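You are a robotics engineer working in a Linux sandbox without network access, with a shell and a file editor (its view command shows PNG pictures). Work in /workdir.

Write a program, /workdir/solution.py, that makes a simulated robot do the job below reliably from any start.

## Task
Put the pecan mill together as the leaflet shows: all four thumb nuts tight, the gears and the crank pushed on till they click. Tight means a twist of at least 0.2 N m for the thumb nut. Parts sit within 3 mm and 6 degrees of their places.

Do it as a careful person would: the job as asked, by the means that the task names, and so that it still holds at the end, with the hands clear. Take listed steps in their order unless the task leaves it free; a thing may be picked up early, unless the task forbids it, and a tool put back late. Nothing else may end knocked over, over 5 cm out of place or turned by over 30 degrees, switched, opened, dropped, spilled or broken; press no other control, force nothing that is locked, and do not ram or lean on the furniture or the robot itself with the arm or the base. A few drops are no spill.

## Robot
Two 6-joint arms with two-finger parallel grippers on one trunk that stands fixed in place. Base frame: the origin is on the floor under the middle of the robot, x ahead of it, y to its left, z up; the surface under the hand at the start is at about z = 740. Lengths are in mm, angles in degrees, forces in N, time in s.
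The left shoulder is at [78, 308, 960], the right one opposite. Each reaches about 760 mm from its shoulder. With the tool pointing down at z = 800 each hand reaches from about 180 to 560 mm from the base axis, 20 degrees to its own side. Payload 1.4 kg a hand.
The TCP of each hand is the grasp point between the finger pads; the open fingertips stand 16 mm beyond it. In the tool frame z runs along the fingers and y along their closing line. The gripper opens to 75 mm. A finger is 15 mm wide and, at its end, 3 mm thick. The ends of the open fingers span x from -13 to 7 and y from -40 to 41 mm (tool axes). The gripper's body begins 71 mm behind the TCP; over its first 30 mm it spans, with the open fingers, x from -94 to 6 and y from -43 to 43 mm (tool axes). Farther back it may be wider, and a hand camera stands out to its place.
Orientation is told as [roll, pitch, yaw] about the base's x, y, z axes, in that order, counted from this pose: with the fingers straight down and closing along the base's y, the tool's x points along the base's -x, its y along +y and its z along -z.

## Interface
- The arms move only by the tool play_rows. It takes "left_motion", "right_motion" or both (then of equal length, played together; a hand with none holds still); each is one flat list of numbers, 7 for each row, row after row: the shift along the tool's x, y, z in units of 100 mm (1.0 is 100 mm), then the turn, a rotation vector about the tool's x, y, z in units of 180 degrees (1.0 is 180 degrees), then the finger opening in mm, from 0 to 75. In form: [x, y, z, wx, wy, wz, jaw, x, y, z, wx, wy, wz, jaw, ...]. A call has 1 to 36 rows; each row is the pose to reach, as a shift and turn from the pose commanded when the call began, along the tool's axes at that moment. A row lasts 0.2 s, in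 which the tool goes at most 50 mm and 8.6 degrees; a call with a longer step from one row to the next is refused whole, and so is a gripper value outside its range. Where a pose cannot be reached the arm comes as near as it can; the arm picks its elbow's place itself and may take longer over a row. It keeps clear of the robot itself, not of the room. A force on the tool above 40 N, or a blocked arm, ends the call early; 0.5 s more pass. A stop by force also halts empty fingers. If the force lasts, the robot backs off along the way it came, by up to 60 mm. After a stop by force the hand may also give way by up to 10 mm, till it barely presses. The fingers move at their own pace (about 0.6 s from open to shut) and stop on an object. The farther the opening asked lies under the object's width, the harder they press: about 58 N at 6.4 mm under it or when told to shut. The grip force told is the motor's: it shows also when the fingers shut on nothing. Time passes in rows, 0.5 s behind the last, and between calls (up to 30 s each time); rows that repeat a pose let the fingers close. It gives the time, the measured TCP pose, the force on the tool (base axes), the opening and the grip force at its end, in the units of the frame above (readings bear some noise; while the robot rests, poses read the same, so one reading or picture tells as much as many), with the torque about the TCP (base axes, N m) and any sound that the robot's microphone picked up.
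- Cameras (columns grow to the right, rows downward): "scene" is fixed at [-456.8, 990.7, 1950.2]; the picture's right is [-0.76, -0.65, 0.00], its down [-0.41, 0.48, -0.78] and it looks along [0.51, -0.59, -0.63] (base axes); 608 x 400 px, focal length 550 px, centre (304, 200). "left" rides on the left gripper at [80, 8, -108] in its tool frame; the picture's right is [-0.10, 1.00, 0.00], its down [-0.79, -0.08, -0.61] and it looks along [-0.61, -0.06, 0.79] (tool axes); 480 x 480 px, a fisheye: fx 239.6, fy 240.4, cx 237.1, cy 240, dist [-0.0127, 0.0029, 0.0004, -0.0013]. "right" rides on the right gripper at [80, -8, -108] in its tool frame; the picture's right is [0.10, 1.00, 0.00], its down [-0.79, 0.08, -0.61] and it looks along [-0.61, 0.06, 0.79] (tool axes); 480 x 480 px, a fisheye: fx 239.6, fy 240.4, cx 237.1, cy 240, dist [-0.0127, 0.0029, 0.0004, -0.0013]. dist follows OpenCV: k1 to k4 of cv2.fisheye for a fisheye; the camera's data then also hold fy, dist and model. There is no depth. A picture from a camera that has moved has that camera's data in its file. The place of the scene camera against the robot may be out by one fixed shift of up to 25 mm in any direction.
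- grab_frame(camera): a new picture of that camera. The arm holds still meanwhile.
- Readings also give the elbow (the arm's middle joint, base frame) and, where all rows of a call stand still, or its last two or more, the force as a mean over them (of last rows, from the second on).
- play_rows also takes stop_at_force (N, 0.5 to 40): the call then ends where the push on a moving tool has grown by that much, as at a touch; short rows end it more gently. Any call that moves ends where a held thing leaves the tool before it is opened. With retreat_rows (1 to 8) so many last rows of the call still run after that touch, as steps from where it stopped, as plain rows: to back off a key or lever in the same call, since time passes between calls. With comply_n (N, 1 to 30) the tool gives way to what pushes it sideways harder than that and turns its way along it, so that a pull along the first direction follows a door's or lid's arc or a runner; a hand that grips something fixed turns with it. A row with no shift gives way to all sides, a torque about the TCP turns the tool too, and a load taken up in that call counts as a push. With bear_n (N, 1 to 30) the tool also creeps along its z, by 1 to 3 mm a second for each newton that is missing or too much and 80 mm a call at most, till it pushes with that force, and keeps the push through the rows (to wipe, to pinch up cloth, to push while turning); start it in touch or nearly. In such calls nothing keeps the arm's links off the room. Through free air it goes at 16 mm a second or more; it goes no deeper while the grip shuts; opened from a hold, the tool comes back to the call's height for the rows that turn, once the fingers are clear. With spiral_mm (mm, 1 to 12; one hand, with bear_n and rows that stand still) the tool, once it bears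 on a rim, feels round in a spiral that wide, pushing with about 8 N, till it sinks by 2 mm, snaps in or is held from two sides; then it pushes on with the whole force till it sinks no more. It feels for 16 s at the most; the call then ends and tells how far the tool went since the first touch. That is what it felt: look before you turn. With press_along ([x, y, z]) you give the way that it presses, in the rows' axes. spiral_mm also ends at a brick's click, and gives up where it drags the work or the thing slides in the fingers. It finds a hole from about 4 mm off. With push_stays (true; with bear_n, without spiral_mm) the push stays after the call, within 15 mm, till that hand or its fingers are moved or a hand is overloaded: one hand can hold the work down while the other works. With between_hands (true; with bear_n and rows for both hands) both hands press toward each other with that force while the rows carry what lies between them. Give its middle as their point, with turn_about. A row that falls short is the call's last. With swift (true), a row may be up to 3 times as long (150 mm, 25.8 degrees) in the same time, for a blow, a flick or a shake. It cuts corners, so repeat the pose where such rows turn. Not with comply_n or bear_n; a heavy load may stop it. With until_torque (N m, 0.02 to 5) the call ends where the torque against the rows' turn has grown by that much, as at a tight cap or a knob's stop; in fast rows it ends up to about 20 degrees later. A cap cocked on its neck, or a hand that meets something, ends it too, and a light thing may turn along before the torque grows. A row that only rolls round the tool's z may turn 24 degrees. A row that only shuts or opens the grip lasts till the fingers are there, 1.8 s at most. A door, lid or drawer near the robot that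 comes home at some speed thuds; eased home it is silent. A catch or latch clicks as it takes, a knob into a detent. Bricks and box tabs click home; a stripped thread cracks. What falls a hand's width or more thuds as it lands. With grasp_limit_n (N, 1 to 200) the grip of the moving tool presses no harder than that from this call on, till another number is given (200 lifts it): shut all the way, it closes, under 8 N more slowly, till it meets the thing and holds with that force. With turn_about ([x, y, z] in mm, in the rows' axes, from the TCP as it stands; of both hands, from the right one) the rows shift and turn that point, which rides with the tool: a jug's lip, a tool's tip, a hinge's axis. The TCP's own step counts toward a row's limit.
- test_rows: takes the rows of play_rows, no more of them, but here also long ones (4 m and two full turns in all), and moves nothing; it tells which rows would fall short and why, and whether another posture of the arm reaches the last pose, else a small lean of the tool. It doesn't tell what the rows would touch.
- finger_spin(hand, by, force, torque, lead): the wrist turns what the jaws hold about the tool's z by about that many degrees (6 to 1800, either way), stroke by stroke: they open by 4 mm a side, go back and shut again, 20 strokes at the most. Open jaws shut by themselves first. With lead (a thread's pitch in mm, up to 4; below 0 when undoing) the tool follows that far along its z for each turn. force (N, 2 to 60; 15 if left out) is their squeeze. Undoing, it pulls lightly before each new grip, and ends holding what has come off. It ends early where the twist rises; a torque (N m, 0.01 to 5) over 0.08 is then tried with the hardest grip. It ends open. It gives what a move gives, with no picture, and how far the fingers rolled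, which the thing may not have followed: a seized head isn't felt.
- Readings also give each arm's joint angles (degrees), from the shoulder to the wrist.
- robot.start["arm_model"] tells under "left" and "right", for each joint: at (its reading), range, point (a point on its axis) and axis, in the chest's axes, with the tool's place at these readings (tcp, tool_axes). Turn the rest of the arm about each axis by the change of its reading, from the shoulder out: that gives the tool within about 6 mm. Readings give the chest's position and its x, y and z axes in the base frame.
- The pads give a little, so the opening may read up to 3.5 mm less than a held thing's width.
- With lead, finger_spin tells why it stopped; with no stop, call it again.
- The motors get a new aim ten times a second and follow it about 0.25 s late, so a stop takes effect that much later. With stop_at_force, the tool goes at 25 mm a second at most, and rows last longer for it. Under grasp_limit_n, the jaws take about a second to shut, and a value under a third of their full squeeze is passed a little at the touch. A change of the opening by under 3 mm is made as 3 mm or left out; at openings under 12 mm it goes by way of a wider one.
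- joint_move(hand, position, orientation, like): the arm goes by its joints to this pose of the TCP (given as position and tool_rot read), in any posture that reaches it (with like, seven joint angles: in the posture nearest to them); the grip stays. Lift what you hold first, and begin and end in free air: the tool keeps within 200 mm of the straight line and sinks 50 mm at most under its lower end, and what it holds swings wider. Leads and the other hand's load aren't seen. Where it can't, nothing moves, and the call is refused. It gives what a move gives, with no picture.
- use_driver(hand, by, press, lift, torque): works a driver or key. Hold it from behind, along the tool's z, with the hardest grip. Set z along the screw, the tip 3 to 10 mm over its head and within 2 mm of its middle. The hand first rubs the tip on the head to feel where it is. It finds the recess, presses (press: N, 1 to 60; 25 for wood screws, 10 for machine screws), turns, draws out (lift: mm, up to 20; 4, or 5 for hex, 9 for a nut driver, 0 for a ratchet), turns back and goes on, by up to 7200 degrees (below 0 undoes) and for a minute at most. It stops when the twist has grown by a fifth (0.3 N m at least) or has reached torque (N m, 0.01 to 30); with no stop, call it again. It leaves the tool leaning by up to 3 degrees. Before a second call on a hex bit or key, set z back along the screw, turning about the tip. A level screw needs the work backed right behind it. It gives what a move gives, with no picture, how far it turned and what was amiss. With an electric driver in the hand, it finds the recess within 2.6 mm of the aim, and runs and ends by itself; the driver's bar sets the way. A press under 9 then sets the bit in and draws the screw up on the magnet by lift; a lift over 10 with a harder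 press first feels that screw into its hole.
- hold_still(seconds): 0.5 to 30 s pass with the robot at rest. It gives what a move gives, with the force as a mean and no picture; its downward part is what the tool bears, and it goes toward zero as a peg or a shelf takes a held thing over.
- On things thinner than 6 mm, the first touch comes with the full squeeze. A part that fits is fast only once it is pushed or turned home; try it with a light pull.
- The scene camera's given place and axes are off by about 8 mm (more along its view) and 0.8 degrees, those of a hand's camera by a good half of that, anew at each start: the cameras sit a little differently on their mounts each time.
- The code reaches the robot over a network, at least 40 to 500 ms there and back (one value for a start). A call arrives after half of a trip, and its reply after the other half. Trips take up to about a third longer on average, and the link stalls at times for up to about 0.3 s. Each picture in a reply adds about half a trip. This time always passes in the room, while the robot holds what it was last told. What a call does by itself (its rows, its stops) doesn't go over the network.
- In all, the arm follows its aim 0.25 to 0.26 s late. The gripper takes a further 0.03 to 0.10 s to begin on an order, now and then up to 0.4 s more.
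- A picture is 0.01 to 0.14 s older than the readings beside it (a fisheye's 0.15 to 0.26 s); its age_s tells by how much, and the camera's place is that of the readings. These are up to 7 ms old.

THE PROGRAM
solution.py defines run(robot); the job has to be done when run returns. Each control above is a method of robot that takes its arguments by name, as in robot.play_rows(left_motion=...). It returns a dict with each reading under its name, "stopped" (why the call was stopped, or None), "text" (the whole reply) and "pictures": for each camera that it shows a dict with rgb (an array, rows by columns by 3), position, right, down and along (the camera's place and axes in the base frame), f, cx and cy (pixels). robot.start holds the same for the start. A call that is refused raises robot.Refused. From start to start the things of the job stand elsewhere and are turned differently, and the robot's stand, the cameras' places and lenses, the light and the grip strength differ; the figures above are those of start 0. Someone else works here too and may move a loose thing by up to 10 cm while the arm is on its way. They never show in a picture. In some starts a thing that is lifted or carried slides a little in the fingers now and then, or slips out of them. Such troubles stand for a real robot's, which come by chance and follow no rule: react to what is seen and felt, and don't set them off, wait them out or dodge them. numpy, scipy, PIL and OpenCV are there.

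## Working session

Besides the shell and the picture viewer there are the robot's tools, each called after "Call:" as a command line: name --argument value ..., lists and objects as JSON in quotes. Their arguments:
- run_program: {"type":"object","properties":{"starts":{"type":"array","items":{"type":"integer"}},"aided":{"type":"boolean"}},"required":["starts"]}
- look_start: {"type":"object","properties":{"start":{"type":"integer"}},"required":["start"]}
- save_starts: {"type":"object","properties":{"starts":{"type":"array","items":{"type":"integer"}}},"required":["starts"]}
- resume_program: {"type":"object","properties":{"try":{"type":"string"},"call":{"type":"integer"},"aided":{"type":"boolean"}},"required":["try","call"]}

Start 0 reads:
time: 0.0
left_position: [287.3, 425.9, 1004.8]
left_tool_rot: [0.3, 0.1, -0.1]
left_force: [-0.1, -0.2, -0.5]
left_wrist_torque: [-0.02, -0.03, 0.0]
left_grip_width: 74.9
left_gripper_force: 0.1
left_joint angles: [-24.7, 6.0, 0.0, 92.7, 81.3, 90.3, -24.8]
left_elbow: [103.0, 320.0, 1223.0]
right_position: [234.7, -493.0, 1006.4]
right_tool_rot: [-0.5, -0.3, -0.2]
right_force: [0.3, 0.1, 0.3]
right_wrist_torque: [0.02, 0.02, -0.01]
right_grip_width: 74.9
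right_gripper_force: 0.1
right_joint angles: [-41.3, 4.0, 0.0, 94.3, 81.1, 90.2, -41.1]
right_elbow: [89.1, -325.0, 1222.9]
chest position: [-0.1, -0.1, 960.1]
chest axes: [[1.0, -0.0002, 0.0], [0.0002, 1.0, 0.0], [0.0, 0.0, 1.0]]
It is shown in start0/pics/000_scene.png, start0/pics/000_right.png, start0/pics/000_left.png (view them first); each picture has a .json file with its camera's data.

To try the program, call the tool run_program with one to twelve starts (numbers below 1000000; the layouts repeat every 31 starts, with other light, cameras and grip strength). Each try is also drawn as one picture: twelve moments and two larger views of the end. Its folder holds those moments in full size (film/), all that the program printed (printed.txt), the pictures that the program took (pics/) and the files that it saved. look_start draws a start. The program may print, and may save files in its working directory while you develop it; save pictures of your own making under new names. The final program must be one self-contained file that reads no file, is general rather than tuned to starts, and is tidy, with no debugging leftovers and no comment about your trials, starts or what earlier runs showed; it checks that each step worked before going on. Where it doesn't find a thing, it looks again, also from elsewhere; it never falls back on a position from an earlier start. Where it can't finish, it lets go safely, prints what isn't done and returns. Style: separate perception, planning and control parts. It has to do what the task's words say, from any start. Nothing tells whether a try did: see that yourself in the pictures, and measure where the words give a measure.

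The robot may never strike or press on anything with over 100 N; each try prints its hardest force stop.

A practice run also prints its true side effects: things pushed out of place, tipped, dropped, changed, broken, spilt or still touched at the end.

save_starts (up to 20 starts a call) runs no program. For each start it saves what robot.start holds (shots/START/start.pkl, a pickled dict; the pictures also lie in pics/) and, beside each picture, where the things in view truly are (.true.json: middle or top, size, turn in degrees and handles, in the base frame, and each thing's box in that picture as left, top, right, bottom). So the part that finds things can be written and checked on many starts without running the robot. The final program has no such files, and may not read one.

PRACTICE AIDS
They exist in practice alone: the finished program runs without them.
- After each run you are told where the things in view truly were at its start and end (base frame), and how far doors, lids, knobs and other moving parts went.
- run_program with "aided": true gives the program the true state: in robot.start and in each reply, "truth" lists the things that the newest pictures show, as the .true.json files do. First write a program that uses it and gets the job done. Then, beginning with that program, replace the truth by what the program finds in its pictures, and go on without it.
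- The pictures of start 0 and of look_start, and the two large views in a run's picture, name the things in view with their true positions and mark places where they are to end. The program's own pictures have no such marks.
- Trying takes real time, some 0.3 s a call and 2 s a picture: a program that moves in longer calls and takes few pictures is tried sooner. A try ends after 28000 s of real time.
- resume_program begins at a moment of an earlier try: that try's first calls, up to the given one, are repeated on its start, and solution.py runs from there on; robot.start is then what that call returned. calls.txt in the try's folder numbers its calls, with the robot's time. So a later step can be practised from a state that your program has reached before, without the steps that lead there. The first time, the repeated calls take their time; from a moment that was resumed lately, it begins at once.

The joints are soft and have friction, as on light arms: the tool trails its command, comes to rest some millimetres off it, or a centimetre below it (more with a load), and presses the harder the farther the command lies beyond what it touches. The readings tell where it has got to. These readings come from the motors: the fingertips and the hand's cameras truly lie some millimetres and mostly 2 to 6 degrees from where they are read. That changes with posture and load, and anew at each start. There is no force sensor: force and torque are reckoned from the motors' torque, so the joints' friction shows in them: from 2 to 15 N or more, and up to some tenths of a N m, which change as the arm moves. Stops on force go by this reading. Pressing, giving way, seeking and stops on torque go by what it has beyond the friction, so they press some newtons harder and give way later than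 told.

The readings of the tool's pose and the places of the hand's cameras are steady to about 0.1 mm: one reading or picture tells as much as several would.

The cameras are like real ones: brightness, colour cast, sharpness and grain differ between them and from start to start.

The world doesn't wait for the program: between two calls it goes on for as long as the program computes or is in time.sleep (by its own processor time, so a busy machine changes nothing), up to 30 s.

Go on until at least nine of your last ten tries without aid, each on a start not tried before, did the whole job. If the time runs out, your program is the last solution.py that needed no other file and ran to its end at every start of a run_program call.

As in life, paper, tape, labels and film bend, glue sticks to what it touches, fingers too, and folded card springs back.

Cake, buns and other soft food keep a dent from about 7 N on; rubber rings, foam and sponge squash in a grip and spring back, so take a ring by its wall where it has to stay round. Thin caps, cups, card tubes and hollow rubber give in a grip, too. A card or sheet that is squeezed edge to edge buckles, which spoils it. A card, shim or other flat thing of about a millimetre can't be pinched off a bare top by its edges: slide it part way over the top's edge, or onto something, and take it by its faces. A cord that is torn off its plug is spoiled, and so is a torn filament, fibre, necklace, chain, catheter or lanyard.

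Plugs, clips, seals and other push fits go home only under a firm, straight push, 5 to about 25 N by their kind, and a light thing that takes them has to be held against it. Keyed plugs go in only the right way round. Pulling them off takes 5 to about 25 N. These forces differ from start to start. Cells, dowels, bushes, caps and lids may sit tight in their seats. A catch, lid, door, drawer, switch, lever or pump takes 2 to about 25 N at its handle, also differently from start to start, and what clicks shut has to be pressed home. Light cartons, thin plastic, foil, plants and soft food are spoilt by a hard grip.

```bash
cd /workdir; ls -laR . | head -50; cat start0/pics/*.json; nproc; free -g; python3 -c "import cv2, numpy, scipy; print(cv2.__version__, numpy.__version__, scipy.__version__)"
```

```text
.:
total 16
drwxr-xr-x  4 agent agent 4096 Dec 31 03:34 .
drwxr-xr-x 22 root  root  4096 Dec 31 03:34 ..
drwxr-xr-x  2 agent agent 4096 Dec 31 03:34 pics
drwxr-xr-x  3 agent agent 4096 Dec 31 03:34 start0

./pics:
total 8
drwxr-xr-x 2 agent agent 4096 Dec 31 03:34 .
drwxr-xr-x 4 agent agent 4096 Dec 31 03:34 ..

./start0:
total 12
drwxr-xr-x 3 agent agent 4096 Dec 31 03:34 .
drwxr-xr-x 4 agent agent 4096 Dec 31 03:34 ..
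drwxr-xr-x 2 agent agent 4096 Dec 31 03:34 pics

./start0/pics:
total 1060
drwxr-xr-x 2 agent agent   4096 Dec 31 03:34 .
drwxr-xr-x 3 agent agent   4096 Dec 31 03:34 ..
-rw-r--r-- 1 agent agent    270 Jan  1  1970 000_left.json
-rw-r--r-- 1 agent agent 319823 Jan  1  1970 000_left.png
-rw-r--r-- 1 agent agent    275 Jan  1  1970 000_right.json
-rw-r--r-- 1 agent agent 314668 Jan  1  1970 000_right.png
-rw-r--r-- 1 agent agent    198 Jan  1  1970 000_scene.json
-rw-r--r-- 1 agent agent 424659 Jan  1  1970 000_scene.png
{"position": [207.2, 432.4, 1113.1], "right": [0.0996, 0.995, 0.005], "down": [0.7883, -0.082, 0.6097], "along": [0.6071, -0.0568, -0.7926], "f": 239.6, "cx": 237.1, "cy": 240.0, "fy": 240.4, "dist": [-0.0127, 0.0029, 0.0004, -0.0013], "model": "fisheye", "age_s": 0.25}{"position": [155.0, -499.5, 1113.7], "right": [-0.0926, 0.9957, -0.0077], "down": [0.7849, 0.0777, 0.6147], "along": [0.6127, 0.0509, -0.7887], "f": 239.6, "cx": 237.1, "cy": 240.0, "fy": 240.4, "dist": [-0.0127, 0.0029, 0.0004, -0.0013], "model": "fisheye", "age_s": 0.182}{"position": [-456.8, 990.7, 1950.2], "right": [-0.7571, -0.6532, 0.0], "down": [-0.4127, 0.4783, -0.7752], "along": [0.5064, -0.5869, -0.6317], "f": 549.5, "cx": 304.0, "cy": 200.0, "age_s": 0.039}2
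               total        used        free      shared  buff/cache   available
Mem:               3           0           3           0           0           3
Swap:              0           0           0
4.12.0 2.3.5 1.16.1
```

View /workdir/start0/pics/000_scene.png

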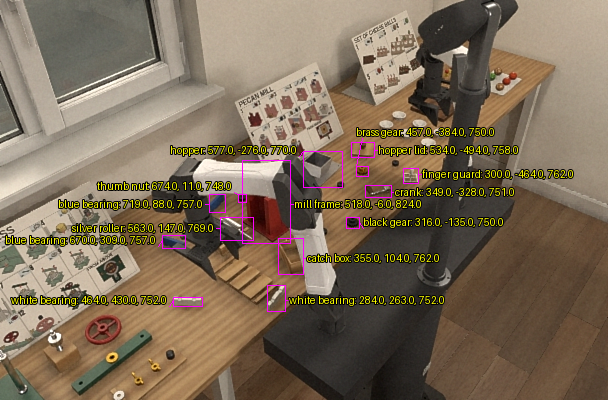

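View /workdir/start0/pics/000_right.png

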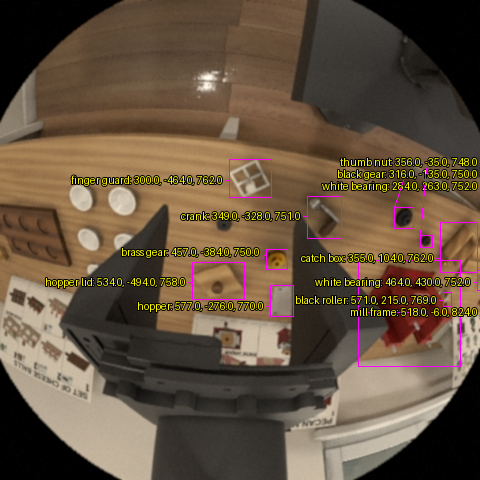

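View /workdir/start0/pics/000_left.png

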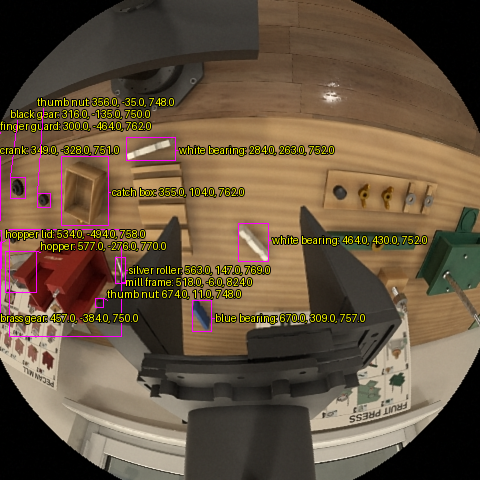

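Call:
save_starts --starts '[0,1,2,3,4,5,6,7,8,9,10,11,12,13,14,15,16,17,18,19]'

```text
shots/0: start.pkl, pics/000_scene.true.json, pics/000_right.true.json, pics/000_left.true.json
shots/1: start.pkl, pics/000_scene.true.json, pics/000_right.true.json, pics/000_left.true.json
shots/2: start.pkl, pics/000_scene.true.json, pics/000_right.true.json, pics/000_left.true.json
shots/3: start.pkl, pics/000_scene.true.json, pics/000_right.true.json, pics/000_left.true.json
shots/4: start.pkl, pics/000_scene.true.json, pics/000_right.true.json, pics/000_left.true.json
shots/5: start.pkl, pics/000_scene.true.json, pics/000_right.true.json, pics/000_left.true.json
shots/6: start.pkl, pics/000_scene.true.json, pics/000_right.true.json, pics/000_left.true.json
shots/7: start.pkl, pics/000_scene.true.json, pics/000_right.true.json, pics/000_left.true.json
shots/8: start.pkl, pics/000_scene.true.json, pics/000_right.true.json, pics/000_left.true.json
shots/9: start.pkl, pics/000_scene.true.json, pics/000_right.true.json, pics/000_left.true.json
shots/10: start.pkl, pics/000_scene.true.json, pics/000_right.true.json, pics/000_left.true.json
shots/11: start.pkl, pics/000_scene.true.json, pics/000_right.true.json, pics/000_left.true.json
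shots/12: start.pkl, pics/000_scene.true.json, pics/000_right.true.json, pics/000_left.true.json
shots/13: start.pkl, pics/000_scene.true.json, pics/000_right.true.json, pics/000_left.true.json
shots/14: start.pkl, pics/000_scene.true.json, pics/000_right.true.json, pics/000_left.true.json
shots/15: start.pkl, pics/000_scene.true.json, pics/000_right.true.json, pics/000_left.true.json
shots/16: start.pkl, pics/000_scene.true.json, pics/000_right.true.json, pics/000_left.true.json
shots/17: start.pkl, pics/000_scene.true.json, pics/000_right.true.json, pics/000_left.true.json
shots/18: start.pkl, pics/000_scene.true.json, pics/000_right.true.json, pics/000_left.true.json
shots/19: start.pkl, pics/000_scene.true.json, pics/000_right.true.json, pics/000_left.true.json
```

Call:
look_start --start 1

```text
time: 0.0
left_position: [305.6, 297.8, 1008.1]
left_tool_rot: [-0.4, -0.2, -0.6]
left_force: [0.7, -0.9, 0.3]
left_wrist_torque: [-0.01, -0.01, 0.01]
left_grip_width: 75.1
left_gripper_force: 0.1
left_joint angles: [0.3, 3.9, 0.0, 94.2, 81.8, 89.6, -0.4]
left_elbow: [98.2, 300.1, 1222.9]
right_position: [327.0, -284.1, 1009.1]
right_tool_rot: [0.5, -0.3, 0.2]
right_force: [0.1, -0.1, 0.0]
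right_wrist_torque: [0.04, 0.03, -0.02]
right_grip_width: 75.1
right_gripper_force: 0.1
right_joint angles: [2.7, 8.6, 0.0, 88.6, 82.4, 89.6, 2.5]
right_elbow: [119.0, -297.2, 1220.9]
chest position: [-0.1, -0.1, 960.1]
chest axes: [[1.0, -0.0002, 0.0], [0.0002, 1.0, 0.0], [0.0, 0.0, 1.0]]
pictures: runs/002_start1/pics/000_scene.png, runs/002_start1/pics/000_right.png, runs/002_start1/pics/000_left.png
```

```bash
cd /workdir; ls -R shots/0 runs; python3 -c "
import json,pickle
for c in ['scene','left','right']:
    d=json.load(open(f'shots/0/pics/000_{c}.true.json'))
    print(c, type(d))
    print(json.dumps(d)[:6000])
s=pickle.load(open('shots/0/start.pkl','rb'))
for k,v in s.items():
    if k!='pictures': print(k, ':', v)
    else:
        for c,p in v.items(): print(c,{a:(b if a!='rgb' else b.shape) for a,b in p.items()})
"
```

```text
runs:
002_start1

runs/002_start1:
pics

runs/002_start1/pics:
000_left.json
000_left.png
000_right.json
000_right.png
000_scene.json
000_scene.png

shots/0:
pics
start.pkl

shots/0/pics:
000_left.json
000_left.png
000_left.true.json
000_right.json
000_right.png
000_right.true.json
000_scene.json
000_scene.png
000_scene.true.json
scene <class 'dict'>
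{"time_s": 0.0, "things": [{"name": "mill frame", "centre": [518.0, -6.0, 824.0], "size": [202.0, 142.0, 169.0], "yaw": -93.0, "tilt": 0, "foot_top_z": [740.0, 909.0], "box": [242, 160, 290, 243]}, {"name": "catch box", "centre": [355.0, 104.0, 762.0], "size": [71.0, 116.0, 44.0], "yaw": 64.0, "tilt": 0, "foot_top_z": [740.0, 784.0], "box": [278, 238, 303, 274]}, {"name": "white bearing", "centre": [284.0, 263.0, 752.0], "size": [78.0, 10.0, 25.0], "yaw": -79.0, "tilt": 0, "foot_top_z": [740.0, 765.0], "box": [267, 285, 285, 311]}, {"name": "blue bearing", "centre": [719.0, 88.0, 757.0], "size": [78.0, 10.0, 34.0], "yaw": 103.0, "tilt": 0, "foot_top_z": [740.0, 775.0], "box": [209, 194, 225, 212]}, {"name": "white bearing", "centre": [464.0, 430.0, 752.0], "size": [78.0, 10.0, 25.0], "yaw": -142.0, "tilt": 0, "foot_top_z": [740.0, 765.0], "box": [173, 297, 202, 306]}, {"name": "blue bearing", "centre": [670.0, 309.0, 757.0], "size": [78.0, 10.0, 34.0], "yaw": -163.0, "tilt": 0, "foot_top_z": [740.0, 775.0], "box": [162, 235, 185, 248]}, {"name": "black roller", "centre": [571.0, 215.0, 769.0], "size": [36.0, 36.0, 126.0], "yaw": -90.0, "tilt": 90, "foot_top_z": [748.0, 789.0]}, {"name": "silver roller", "centre": [563.0, 147.0, 769.0], "size": [36.0, 36.0, 143.0], "yaw": -90.0, "tilt": 90, "foot_top_z": [748.0, 789.0], "box": [220, 217, 253, 240]}, {"name": "hopper", "centre": [577.0, -276.0, 770.0], "size": [176.0, 106.0, 60.0], "yaw": -83.0, "tilt": 0, "foot_top_z": [740.0, 800.0], "box": [303, 151, 342, 187]}, {"name": "finger guard", "centre": [300.0, -464.0, 762.0], "size": [50.0, 50.0, 45.0], "yaw": -144.0, "tilt": 0, "foot_top_z": [740.0, 785.0], "box": [403, 168, 418, 183]}, {"name": "hopper lid", "centre": [534.0, -494.0, 758.0], "size": [82.0, 82.0, 36.0], "yaw":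 -57.0, "tilt": 0, "foot_top_z": [740.0, 776.0], "box": [351, 142, 374, 157]}, {"name": "black gear", "centre": [316.0, -135.0, 750.0], "size": [39.0, 39.0, 20.0], "yaw": -157.0, "tilt": 0, "foot_top_z": [740.0, 760.0], "box": [346, 217, 359, 228]}, {"name": "brass gear", "centre": [457.0, -384.0, 750.0], "size": [39.0, 39.0, 20.0], "yaw": 122.0, "tilt": 0, "foot_top_z": [740.0, 760.0], "box": [356, 166, 368, 176]}, {"name": "crank", "centre": [349.0, -328.0, 751.0], "size": [22.0, 79.0, 46.0], "yaw": 116.0, "tilt": 85, "foot_top_z": [736.0, 767.0], "box": [365, 185, 391, 197]}, {"name": "thumb nut", "centre": [674.0, 11.0, 748.0], "size": [27.0, 27.0, 17.0], "yaw": 155.0, "tilt": 0, "foot_top_z": [740.0, 757.0], "box": [238, 194, 246, 202]}, {"name": "thumb nut", "centre": [356.0, -35.0, 748.0], "size": [27.0, 27.0, 17.0], "yaw": 56.0, "tilt": 0, "foot_top_z": [740.0, 757.0]}]}
left <class 'dict'>
{"time_s": 0.0, "things": [{"name": "mill frame", "centre": [518.0, -6.0, 824.0], "size": [202.0, 142.0, 169.0], "yaw": -93.0, "tilt": 0, "foot_top_z": [740.0, 909.0], "box": [9, 229, 121, 336]}, {"name": "catch box", "centre": [355.0, 104.0, 762.0], "size": [71.0, 116.0, 44.0], "yaw": 64.0, "tilt": 0, "foot_top_z": [740.0, 784.0], "box": [61, 156, 108, 225]}, {"name": "white bearing", "centre": [284.0, 263.0, 752.0], "size": [78.0, 10.0, 25.0], "yaw": -79.0, "tilt": 0, "foot_top_z": [740.0, 765.0], "box": [126, 137, 175, 160]}, {"name": "blue bearing", "centre": [719.0, 88.0, 757.0], "size": [78.0, 10.0, 34.0], "yaw": 103.0, "tilt": 0, "foot_top_z": [740.0, 775.0]}, {"name": "white bearing", "centre": [464.0, 430.0, 752.0], "size": [78.0, 10.0, 25.0], "yaw": -142.0, "tilt": 0, "foot_top_z": [740.0, 765.0], "box": [238, 223, 268, 261]}, {"name": "blue bearing", "centre": [670.0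, 309.0, 757.0], "size": [78.0, 10.0, 34.0], "yaw": -163.0, "tilt": 0, "foot_top_z": [740.0, 775.0], "box": [192, 300, 211, 331]}, {"name": "black roller", "centre": [571.0, 215.0, 769.0], "size": [36.0, 36.0, 126.0], "yaw": -90.0, "tilt": 90, "foot_top_z": [748.0, 789.0]}, {"name": "silver roller", "centre": [563.0, 147.0, 769.0], "size": [36.0, 36.0, 143.0], "yaw": -90.0, "tilt": 90, "foot_top_z": [748.0, 789.0], "box": [115, 257, 125, 283]}, {"name": "hopper", "centre": [577.0, -276.0, 770.0], "size": [176.0, 106.0, 60.0], "yaw": -83.0, "tilt": 0, "foot_top_z": [740.0, 800.0], "box": [5, 251, 36, 292]}, {"name": "finger guard", "centre": [300.0, -464.0, 762.0], "size": [50.0, 50.0, 45.0], "yaw": -144.0, "tilt": 0, "foot_top_z": [740.0, 785.0], "box": [-29, 187, -22, 206]}, {"name": "hopper lid", "centre": [534.0, -494.0, 758.0], "size": [82.0, 82.0, 36.0], "yaw": -57.0, "tilt": 0, "foot_top_z": [740.0, 776.0], "box": [-15, 242, 1, 268]}, {"name": "black gear", "centre": [316.0, -135.0, 750.0], "size": [39.0, 39.0, 20.0], "yaw": -157.0, "tilt": 0, "foot_top_z": [740.0, 760.0], "box": [10, 177, 25, 198]}, {"name": "brass gear", "centre": [457.0, -384.0, 750.0], "size": [39.0, 39.0, 20.0], "yaw": 122.0, "tilt": 0, "foot_top_z": [740.0, 760.0], "box": [-8, 230, 1, 243]}, {"name": "crank", "centre": [349.0, -328.0, 751.0], "size": [22.0, 79.0, 46.0], "yaw": 116.0, "tilt": 85, "foot_top_z": [736.0, 767.0], "box": [-20, 190, 0, 220]}, {"name": "thumb nut", "centre": [674.0, 11.0, 748.0], "size": [27.0, 27.0, 17.0], "yaw": 155.0, "tilt": 0, "foot_top_z": [740.0, 757.0], "box": [95, 298, 103, 307]}, {"name": "thumb nut", "centre": [356.0, -35.0, 748.0], "size": [27.0, 27.0, 17.0], "yaw": 56.0, "tilt": 0, "foot_top_z": [740.0, 757.0], "box": [37, 193, 50, 207]}]}
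right <class 'dict'>
{"time_s": 0.0, "things": [{"name": "mill frame", "centre": [518.0, -6.0, 824.0], "size": [202.0, 142.0, 169.0], "yaw": -93.0, "tilt": 0, "foot_top_z": [740.0, 909.0], "box": [358, 260, 460, 366]}, {"name": "catch box", "centre": [355.0, 104.0, 762.0], "size": [71.0, 116.0, 44.0], "yaw": 64.0, "tilt": 0, "foot_top_z": [740.0, 784.0], "box": [440, 222, 477, 272]}, {"name": "white bearing", "centre": [284.0, 263.0, 752.0], "size": [78.0, 10.0, 25.0], "yaw": -79.0, "tilt": 0, "foot_top_z": [740.0, 765.0], "box": [481, 229, 499, 238]}, {"name": "blue bearing", "centre": [719.0, 88.0, 757.0], "size": [78.0, 10.0, 34.0], "yaw": 103.0, "tilt": 0, "foot_top_z": [740.0, 775.0]}, {"name": "white bearing", "centre": [464.0, 430.0, 752.0], "size": [78.0, 10.0, 25.0], "yaw": -142.0, "tilt": 0, "foot_top_z": [740.0, 765.0], "box": [477, 270, 487, 290]}, {"name": "blue bearing", "centre": [670.0, 309.0, 757.0], "size": [78.0, 10.0, 34.0], "yaw": -163.0, "tilt": 0, "foot_top_z": [740.0, 775.0]}, {"name": "black roller", "centre": [571.0, 215.0, 769.0], "size": [36.0, 36.0, 126.0], "yaw": -90.0, "tilt": 90, "foot_top_z": [748.0, 789.0], "box": [443, 292, 451, 306]}, {"name": "silver roller", "centre": [563.0, 147.0, 769.0], "size": [36.0, 36.0, 143.0], "yaw": -90.0, "tilt": 90, "foot_top_z": [748.0, 789.0]}, {"name": "hopper", "centre": [577.0, -276.0, 770.0], "size": [176.0, 106.0, 60.0], "yaw": -83.0, "tilt": 0, "foot_top_z": [740.0, 800.0], "box": [270, 285, 293, 316]}, {"name": "finger guard", "centre": [300.0, -464.0, 762.0], "size": [50.0, 50.0, 45.0], "yaw": -144.0, "tilt": 0, "foot_top_z": [740.0, 785.0], "box": [229, 159, 271, 197]}, {"name": "hopper lid", "centre": [534.0, -494.0, 758.0], "size": [82.0, 82.0, 36.0], "yaw": -57.0, "tilt": 0, "foot_top_z": [740.0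, 776.0], "box": [192, 262, 244, 299]}, {"name": "black gear", "centre": [316.0, -135.0, 750.0], "size": [39.0, 39.0, 20.0], "yaw": -157.0, "tilt": 0, "foot_top_z": [740.0, 760.0], "box": [394, 207, 413, 228]}, {"name": "brass gear", "centre": [457.0, -384.0, 750.0], "size": [39.0, 39.0, 20.0], "yaw": 122.0, "tilt": 0, "foot_top_z": [740.0, 760.0], "box": [266, 249, 287, 269]}, {"name": "crank", "centre": [349.0, -328.0, 751.0], "size": [22.0, 79.0, 46.0], "yaw": 116.0, "tilt": 85, "foot_top_z": [736.0, 767.0], "box": [307, 196, 341, 238]}, {"name": "thumb nut", "centre": [674.0, 11.0, 748.0], "size": [27.0, 27.0, 17.0], "yaw": 155.0, "tilt": 0, "foot_top_z": [740.0, 757.0]}, {"name": "thumb nut", "centre": [356.0, -35.0, 748.0], "size": [27.0, 27.0, 17.0], "yaw": 56.0, "tilt": 0, "foot_top_z": [740.0, 757.0], "box": [420, 235, 432, 247]}]}
stopped : None
text : time: 0.0
left_position: [287.3, 425.9, 1004.8]
left_tool_rot: [0.3, 0.1, -0.1]
left_force: [-0.1, -0.2, -0.5]
left_wrist_torque: [-0.02, -0.03, 0.0]
left_grip_width: 74.9
left_gripper_force: 0.1
left_joint angles: [-24.7, 6.0, 0.0, 92.7, 81.3, 90.3, -24.8]
left_elbow: [103.0, 320.0, 1223.0]
right_position: [234.7, -493.0, 1006.4]
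right_tool_rot: [-0.5, -0.3, -0.2]
right_force: [0.3, 0.1, 0.3]
right_wrist_torque: [0.02, 0.02, -0.01]
right_grip_width: 74.9
right_gripper_force: 0.1
right_joint angles: [-41.3, 4.0, 0.0, 94.3, 81.1, 90.2, -41.1]
right_elbow: [89.1, -325.0, 1222.9]
chest position: [-0.1, -0.1, 960.1]
chest axes: [[1.0, -0.0002, 0.0], [0.0002, 1.0, 0.0], [0.0, 0.0, 1.0]]
time : 0.0
left_position : [287.3, 425.9, 1004.8]
left_tool_rot : [0.3, 0.1, -0.1]
left_force : [-0.1, -0.2, -0.5]
left_wrist_torque : [-0.02, -0.03, 0.0]
left_grip_width : 74.9
left_gripper_force : 0.1
left_joint angles : [-24.7, 6.0, 0.0, 92.7, 81.3, 90.3, -24.8]
left_elbow : [103.0, 320.0, 1223.0]
right_position : [234.7, -493.0, 1006.4]
right_tool_rot : [-0.5, -0.3, -0.2]
right_force : [0.3, 0.1, 0.3]
right_wrist_torque : [0.02, 0.02, -0.01]
right_grip_width : 74.9
right_gripper_force : 0.1
right_joint angles : [-41.3, 4.0, 0.0, 94.3, 81.1, 90.2, -41.1]
right_elbow : [89.1, -325.0, 1222.9]
chest position : [-0.1, -0.1, 960.1]
chest axes : [[1.0, -0.0002, 0.0], [0.0002, 1.0, 0.0], [0.0, 0.0, 1.0]]
scene {'position': array([-456.8,  990.7, 1950.2]), 'right': array([-0.7571, -0.6532,  0.    ]), 'down': array([-0.4127,  0.4783, -0.7752]), 'along': array([ 0.5064, -0.5869, -0.6317]), 'f': 549.5, 'cx': 304.0, 'cy': 200.0, 'age_s': 0.039, 'rgb': (400, 608, 3)}
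right {'position': array([ 155. , -499.5, 1113.7]), 'right': array([-0.0926,  0.9957, -0.0077]), 'down': array([0.7849, 0.0777, 0.6147]), 'along': array([ 0.6127,  0.0509, -0.7887]), 'f': 239.6, 'cx': 237.1, 'cy': 240.0, 'fy': 240.4, 'dist': array([-0.0127,  0.0029,  0.0004, -0.0013]), 'model': 'fisheye', 'age_s': 0.182, 'rgb': (480, 480, 3)}
left {'position': array([ 207.2,  432.4, 1113.1]), 'right': array([0.0996, 0.995 , 0.005 ]), 'down': array([ 0.7883, -0.082 ,  0.6097]), 'along': array([ 0.6071, -0.0568, -0.7926]), 'f': 239.6, 'cx': 237.1, 'cy': 240.0, 'fy': 240.4, 'dist': array([-0.0127,  0.0029,  0.0004, -0.0013]), 'model': 'fisheye', 'age_s': 0.25, 'rgb': (480, 480, 3)}
arm_model : {'left': {'at': [-24.71, 5.99, 0.0, 92.67, 81.34, 90.3, -24.76], 'range': [[-148.0, 173.0], [-88.0, 118.0], [0.0, 0.0], [2.0, 175.0], [-88.0, 88.0], [2.0, 178.0], [-118.0, 118.0]], 'point': [[60.0, 300.0, -40.9], [78.2, 308.3, 0.0], [78.2, 308.3, 0.0], [103.2, 319.8, 262.6], [331.4, 424.9, 285.0], [367.3, 441.4, 211.0], [331.4, 425.1, 175.7]], 'axis': [[0.0, 0.0, -1.0], [-0.418, 0.9084, 0.0], [0.0, 0.0, 0.0], [-0.418, 0.9084, 0.0], [-0.418, 0.9084, 0.0], [0.9084, 0.418, 0.0001], [0.0021, -0.0049, 1.0]], 'slides': [False, False, False, False, False, False, False], 'tcp': [287.1, 425.7, 44.8], 'tool_axes': [[-1.0, 0.0008, 0.0021], [0.0008, 1.0, 0.0049], [-0.0021, 0.0049, -1.0]]}, 'right': {'at': [-41.34, 4.02, 0.0, 94.34, 81.14, 90.16, -41.12], 'range': [[-148.0, 173.0], [-88.0, 118.0], [0.0, 0.0], [2.0, 175.0], [-88.0, 88.0], [2.0, 178.0], [-118.0, 118.0]], 'point': [[60.0, -300.0, -40.9], [75.0, -313.2, 0.0], [75.0, -313.2, 0.0], [88.9, -325.4, 263.4], [277.5, -491.3, 287.1], [307.6, -517.8, 213.4], [278.1, -492.0, 177.8]], 'axis': [[0.0, 0.0, 1.0], [0.6605, 0.7508, 0.0], [0.0, 0.0, 0.0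], [0.6605, 0.7508, 0.0], [0.6605, 0.7508, 0.0], [-0.7508, 0.6605, -0.0088], [0.0047, -0.008, -1.0]], 'slides': [False, False, False, False, False, False, False], 'tcp': [234.7, -492.9, 46.6], 'tool_axes': [[-1.0, 0.0039, -0.0048], [0.0039, 1.0, -0.0079], [0.0047, -0.008, -1.0]]}}
```

View /workdir/runs/002_start1/pics/000_scene.png

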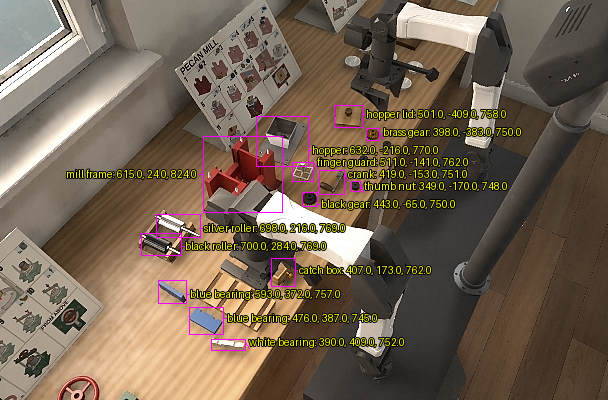

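Call:
save_starts --starts '[20,21,22,23,24,25,26,27,28,29,30,31,32,33,34,35,36,37,38,39]'

```text
shots/20: start.pkl, pics/000_scene.true.json, pics/000_right.true.json, pics/000_left.true.json
shots/21: start.pkl, pics/000_scene.true.json, pics/000_right.true.json, pics/000_left.true.json
shots/22: start.pkl, pics/000_scene.true.json, pics/000_right.true.json, pics/000_left.true.json
shots/23: start.pkl, pics/000_scene.true.json, pics/000_right.true.json, pics/000_left.true.json
shots/24: start.pkl, pics/000_scene.true.json, pics/000_right.true.json, pics/000_left.true.json
shots/25: start.pkl, pics/000_scene.true.json, pics/000_right.true.json, pics/000_left.true.json
shots/26: start.pkl, pics/000_scene.true.json, pics/000_right.true.json, pics/000_left.true.json
shots/27: start.pkl, pics/000_scene.true.json, pics/000_right.true.json, pics/000_left.true.json
shots/28: start.pkl, pics/000_scene.true.json, pics/000_right.true.json, pics/000_left.true.json
shots/29: start.pkl, pics/000_scene.true.json, pics/000_right.true.json, pics/000_left.true.json
shots/30: start.pkl, pics/000_scene.true.json, pics/000_right.true.json, pics/000_left.true.json
shots/31: start.pkl, pics/000_scene.true.json, pics/000_right.true.json, pics/000_left.true.json
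shots/32: start.pkl, pics/000_scene.true.json, pics/000_right.true.json, pics/000_left.true.json
shots/33: start.pkl, pics/000_scene.true.json, pics/000_right.true.json, pics/000_left.true.json
shots/34: start.pkl, pics/000_scene.true.json, pics/000_right.true.json, pics/000_left.true.json
shots/35: start.pkl, pics/000_scene.true.json, pics/000_right.true.json, pics/000_left.true.json
shots/36: start.pkl, pics/000_scene.true.json, pics/000_right.true.json, pics/000_left.true.json
shots/37: start.pkl, pics/000_scene.true.json, pics/000_right.true.json, pics/000_left.true.json
shots/38: start.pkl, pics/000_scene.true.json, pics/000_right.true.json, pics/000_left.true.json
shots/39: start.pkl, pics/000_scene.true.json, pics/000_right.true.json, pics/000_left.true.json
```

```bash
cd /workdir; cat > tab.py <<'E'
import json,pickle,sys,collections
import numpy as np
rows=collections.defaultdict(list)
for s in range(40):
    th={}
    for c in ['scene','left','right']:
        for t in json.load(open(f'shots/{s}/pics/000_{c}.true.json'))['things']:
            th[(t['name'],tuple(t['centre']))]=t
    for t in th.values(): rows[t['name']].append((s,t))
for n,l in rows.items():
    print('==',n,len(l))
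    if n in('mill frame',):
        for s,t in l: print(s,t['centre'],t['size'],t['yaw'],t['tilt'],t['foot_top_z'])
    else:
        c=np.array([t['centre'] for s,t in l]); print(' min',c.min(0),'max',c.max(0))
        print(' ',collections.Counter((tuple(t['size']),t['tilt'],round(t['foot_top_z'][1]-t['foot_top_z'][0])) for s,t in l))
        print('  keys',set(k for s,t in l for k in t))
E
python3 tab.py
```

```text
== mill frame 40
0 [518.0, -6.0, 824.0] [202.0, 142.0, 169.0] -93.0 0 [740.0, 909.0]
1 [615.0, 24.0, 824.0] [202.0, 142.0, 169.0] 90.0 0 [740.0, 909.0]
2 [400.0, 46.0, 824.0] [202.0, 142.0, 169.0] -29.0 0 [740.0, 909.0]
3 [455.0, 20.0, 824.0] [202.0, 142.0, 169.0] -90.0 0 [740.0, 909.0]
4 [531.0, -6.0, 824.0] [202.0, 142.0, 169.0] 175.0 0 [740.0, 909.0]
5 [513.0, 154.0, 824.0] [202.0, 142.0, 169.0] 161.0 0 [740.0, 909.0]
6 [667.0, 28.0, 824.0] [202.0, 142.0, 169.0] 178.0 0 [740.0, 909.0]
7 [440.0, 85.0, 824.0] [202.0, 142.0, 169.0] -179.0 0 [740.0, 909.0]
8 [640.0, 110.0, 824.0] [202.0, 142.0, 169.0] -81.0 0 [740.0, 909.0]
9 [534.0, 10.0, 824.0] [202.0, 142.0, 169.0] -1.0 0 [740.0, 909.0]
10 [515.0, 170.0, 824.0] [202.0, 142.0, 169.0] 11.0 0 [740.0, 909.0]
11 [526.0, -18.0, 824.0] [202.0, 142.0, 169.0] -75.0 0 [740.0, 909.0]
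12 [521.0, 165.0, 824.0] [202.0, 142.0, 169.0] -161.0 0 [740.0, 909.0]
13 [503.0, 101.0, 824.0] [202.0, 142.0, 169.0] -92.0 0 [740.0, 909.0]
14 [389.0, -102.0, 824.0] [202.0, 142.0, 169.0] 0.0 0 [740.0, 909.0]
15 [571.0, 47.0, 824.0] [202.0, 142.0, 169.0] -88.0 0 [740.0, 909.0]
16 [526.0, 61.0, 824.0] [202.0, 142.0, 169.0] 100.0 0 [740.0, 909.0]
17 [420.0, 161.0, 824.0] [202.0, 142.0, 169.0] -93.0 0 [740.0, 909.0]
18 [438.0, 116.0, 824.0] [202.0, 142.0, 169.0] -88.0 0 [740.0, 909.0]
19 [539.0, 117.0, 824.0] [202.0, 142.0, 169.0] -92.0 0 [740.0, 909.0]
20 [420.0, 42.0, 824.0] [202.0, 142.0, 169.0] -83.0 0 [740.0, 909.0]
21 [320.0, 100.0, 824.0] [202.0, 142.0, 169.0] 2.0 0 [740.0, 909.0]
22 [481.0, 148.0, 824.0] [202.0, 142.0, 169.0] 5.0 0 [740.0, 909.0]
23 [447.0, 0.0, 824.0] [202.0, 142.0, 169.0] -99.0 0 [740.0, 909.0]
24 [572.0, 85.0, 824.0] [202.0, 142.0, 169.0] -7.0 0 [740.0, 909.0]
25 [433.0, 32.0, 824.0] [202.0, 142.0, 169.0] -75.0 0 [740.0, 909.0]
26 [655.0, 102.0, 824.0] [202.0, 142.0, 169.0] 177.0 0 [740.0, 909.0]
27 [448.0, 64.0, 824.0] [202.0, 142.0, 169.0] -91.0 0 [740.0, 909.0]
28 [454.0, 3.0, 824.0] [202.0, 142.0, 169.0] -91.0 0 [740.0, 909.0]
29 [465.0, 106.0, 824.0] [202.0, 142.0, 169.0] -93.0 0 [740.0, 909.0]
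30 [539.0, 85.0, 824.0] [202.0, 142.0, 169.0] -76.0 0 [740.0, 909.0]
31 [518.0, -6.0, 824.0] [202.0, 142.0, 169.0] -93.0 0 [740.0, 909.0]
32 [615.0, 24.0, 824.0] [202.0, 142.0, 169.0] 90.0 0 [740.0, 909.0]
33 [400.0, 46.0, 824.0] [202.0, 142.0, 169.0] -29.0 0 [740.0, 909.0]
34 [455.0, 20.0, 824.0] [202.0, 142.0, 169.0] -90.0 0 [740.0, 909.0]
35 [531.0, -6.0, 824.0] [202.0, 142.0, 169.0] 175.0 0 [740.0, 909.0]
36 [513.0, 154.0, 824.0] [202.0, 142.0, 169.0] 161.0 0 [740.0, 909.0]
37 [667.0, 28.0, 824.0] [202.0, 142.0, 169.0] 178.0 0 [740.0, 909.0]
38 [440.0, 85.0, 824.0] [202.0, 142.0, 169.0] -179.0 0 [740.0, 909.0]
39 [640.0, 110.0, 824.0] [202.0, 142.0, 169.0] -81.0 0 [740.0, 909.0]
== catch box 40
 min [260.  85. 762.] max [612. 365. 762.]
  Counter({((71.0, 116.0, 44.0), 0, 44): 40})
  keys {'name', 'foot_top_z', 'box', 'centre', 'size', 'yaw', 'tilt'}
== white bearing 80
 min [173. -24. 752.] max [720. 600. 758.]
  Counter({((78.0, 10.0, 25.0), 0, 25): 80})
  keys {'name', 'foot_top_z', 'box', 'centre', 'size', 'yaw', 'tilt'}
== blue bearing 80
 min [249. -53. 745.] max [791. 584. 763.]
  Counter({((78.0, 10.0, 34.0), 0, 35): 77, ((78.0, 10.0, 34.0), 90, 10): 2, ((78.0, 10.0, 34.0), 0, 34): 1})
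  keys {'name', 'foot_top_z', 'box', 'centre', 'size', 'yaw', 'tilt'}
== black roller 40
 min [471. 129. 769.] max [746. 420. 769.]
  Counter({((36.0, 36.0, 126.0), 90, 41): 40})
  keys {'name', 'foot_top_z', 'box', 'centre', 'size', 'yaw', 'tilt'}
== silver roller 40
 min [463.  79. 769.] max [746. 357. 769.]
  Counter({((36.0, 36.0, 143.0), 90, 41): 40})
  keys {'name', 'foot_top_z', 'box', 'centre', 'size', 'yaw', 'tilt'}
== hopper 40
 min [ 335. -287.  770.] max [688. 102. 770.]
  Counter({((176.0, 106.0, 60.0), 0, 60): 40})
  keys {'name', 'foot_top_z', 'box', 'centre', 'size', 'yaw', 'tilt'}
== finger guard 40
 min [ 237. -489.  762.] max [532.  -3. 762.]
  Counter({((50.0, 50.0, 45.0), 0, 45): 40})
  keys {'name', 'foot_top_z', 'box', 'centre', 'size', 'yaw', 'tilt'}
== hopper lid 40
 min [ 369. -546.  758.] max [ 672. -152.  758.]
  Counter({((82.0, 82.0, 36.0), 0, 36): 40})
  keys {'name', 'foot_top_z', 'box', 'centre', 'size', 'yaw', 'tilt'}
== black gear 40
 min [ 242. -376.  750.] max [645. 217. 750.]
  Counter({((39.0, 39.0, 20.0), 0, 20): 40})
  keys {'name', 'foot_top_z', 'box', 'centre', 'size', 'yaw', 'tilt'}
== brass gear 40
 min [ 236. -576.  750.] max [535. 280. 750.]
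  Counter({((39.0, 39.0, 20.0), 0, 20): 40})
  keys {'name', 'foot_top_z', 'box', 'centre', 'size', 'yaw', 'tilt'}
== crank 40
 min [ 190. -458.  751.] max [564. 116. 763.]
  Counter({((22.0, 79.0, 46.0), 85, 31): 37, ((22.0, 79.0, 46.0), 86, 30): 2, ((22.0, 79.0, 46.0), 0, 46): 1})
  keys {'name', 'foot_top_z', 'box', 'centre', 'size', 'yaw', 'tilt'}
== thumb nut 80
 min [ 226. -525.  748.] max [746. 216. 748.]
  Counter({((27.0, 27.0, 17.0), 0, 17): 80})
  keys {'name', 'foot_top_z', 'box', 'centre', 'size', 'yaw', 'tilt'}
```

```bash
cd /workdir; mkdir -p v; cat > mont.py <<'E'
import sys,cv2,numpy as np
def mont(files,cols,out,scale=1):
    ims=[cv2.imread(f) if isinstance(f,str) else f for f in files]
    ims=[cv2.resize(i,None,fx=scale,fy=scale,interpolation=cv2.INTER_CUBIC) for i in ims]
    h=max(i.shape[0] for i in ims); w=max(i.shape[1] for i in ims)
    rows=(len(ims)+cols-1)//cols
    M=np.zeros((rows*h,cols*w,3),np.uint8)
    for k,i in enumerate(ims):
        M[(k//cols)*h:(k//cols)*h+i.shape[0],(k%cols)*w:(k%cols)*w+i.shape[1]]=i
    cv2.imwrite(out,M)
if __name__=='__main__':
    mont(sys.argv[4:],int(sys.argv[2]),sys.argv[1],float(sys.argv[3]))
E
python3 mont.py v/a.png 3 1 $(for i in 0 1 2 3 4 5 6 7 8; do echo shots/$i/pics/000_scene.png; done)
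python3 mont.py v/b.png 3 1 $(for i in 9 10 11 12 13 14 15 16 17; do echo shots/$i/pics/000_scene.png; done)
python3 mont.py v/c.png 3 1 $(for i in 18 19 20 21 22 23 24 25 26; do echo shots/$i/pics/000_scene.png; done)
```

```text
(no output)
```

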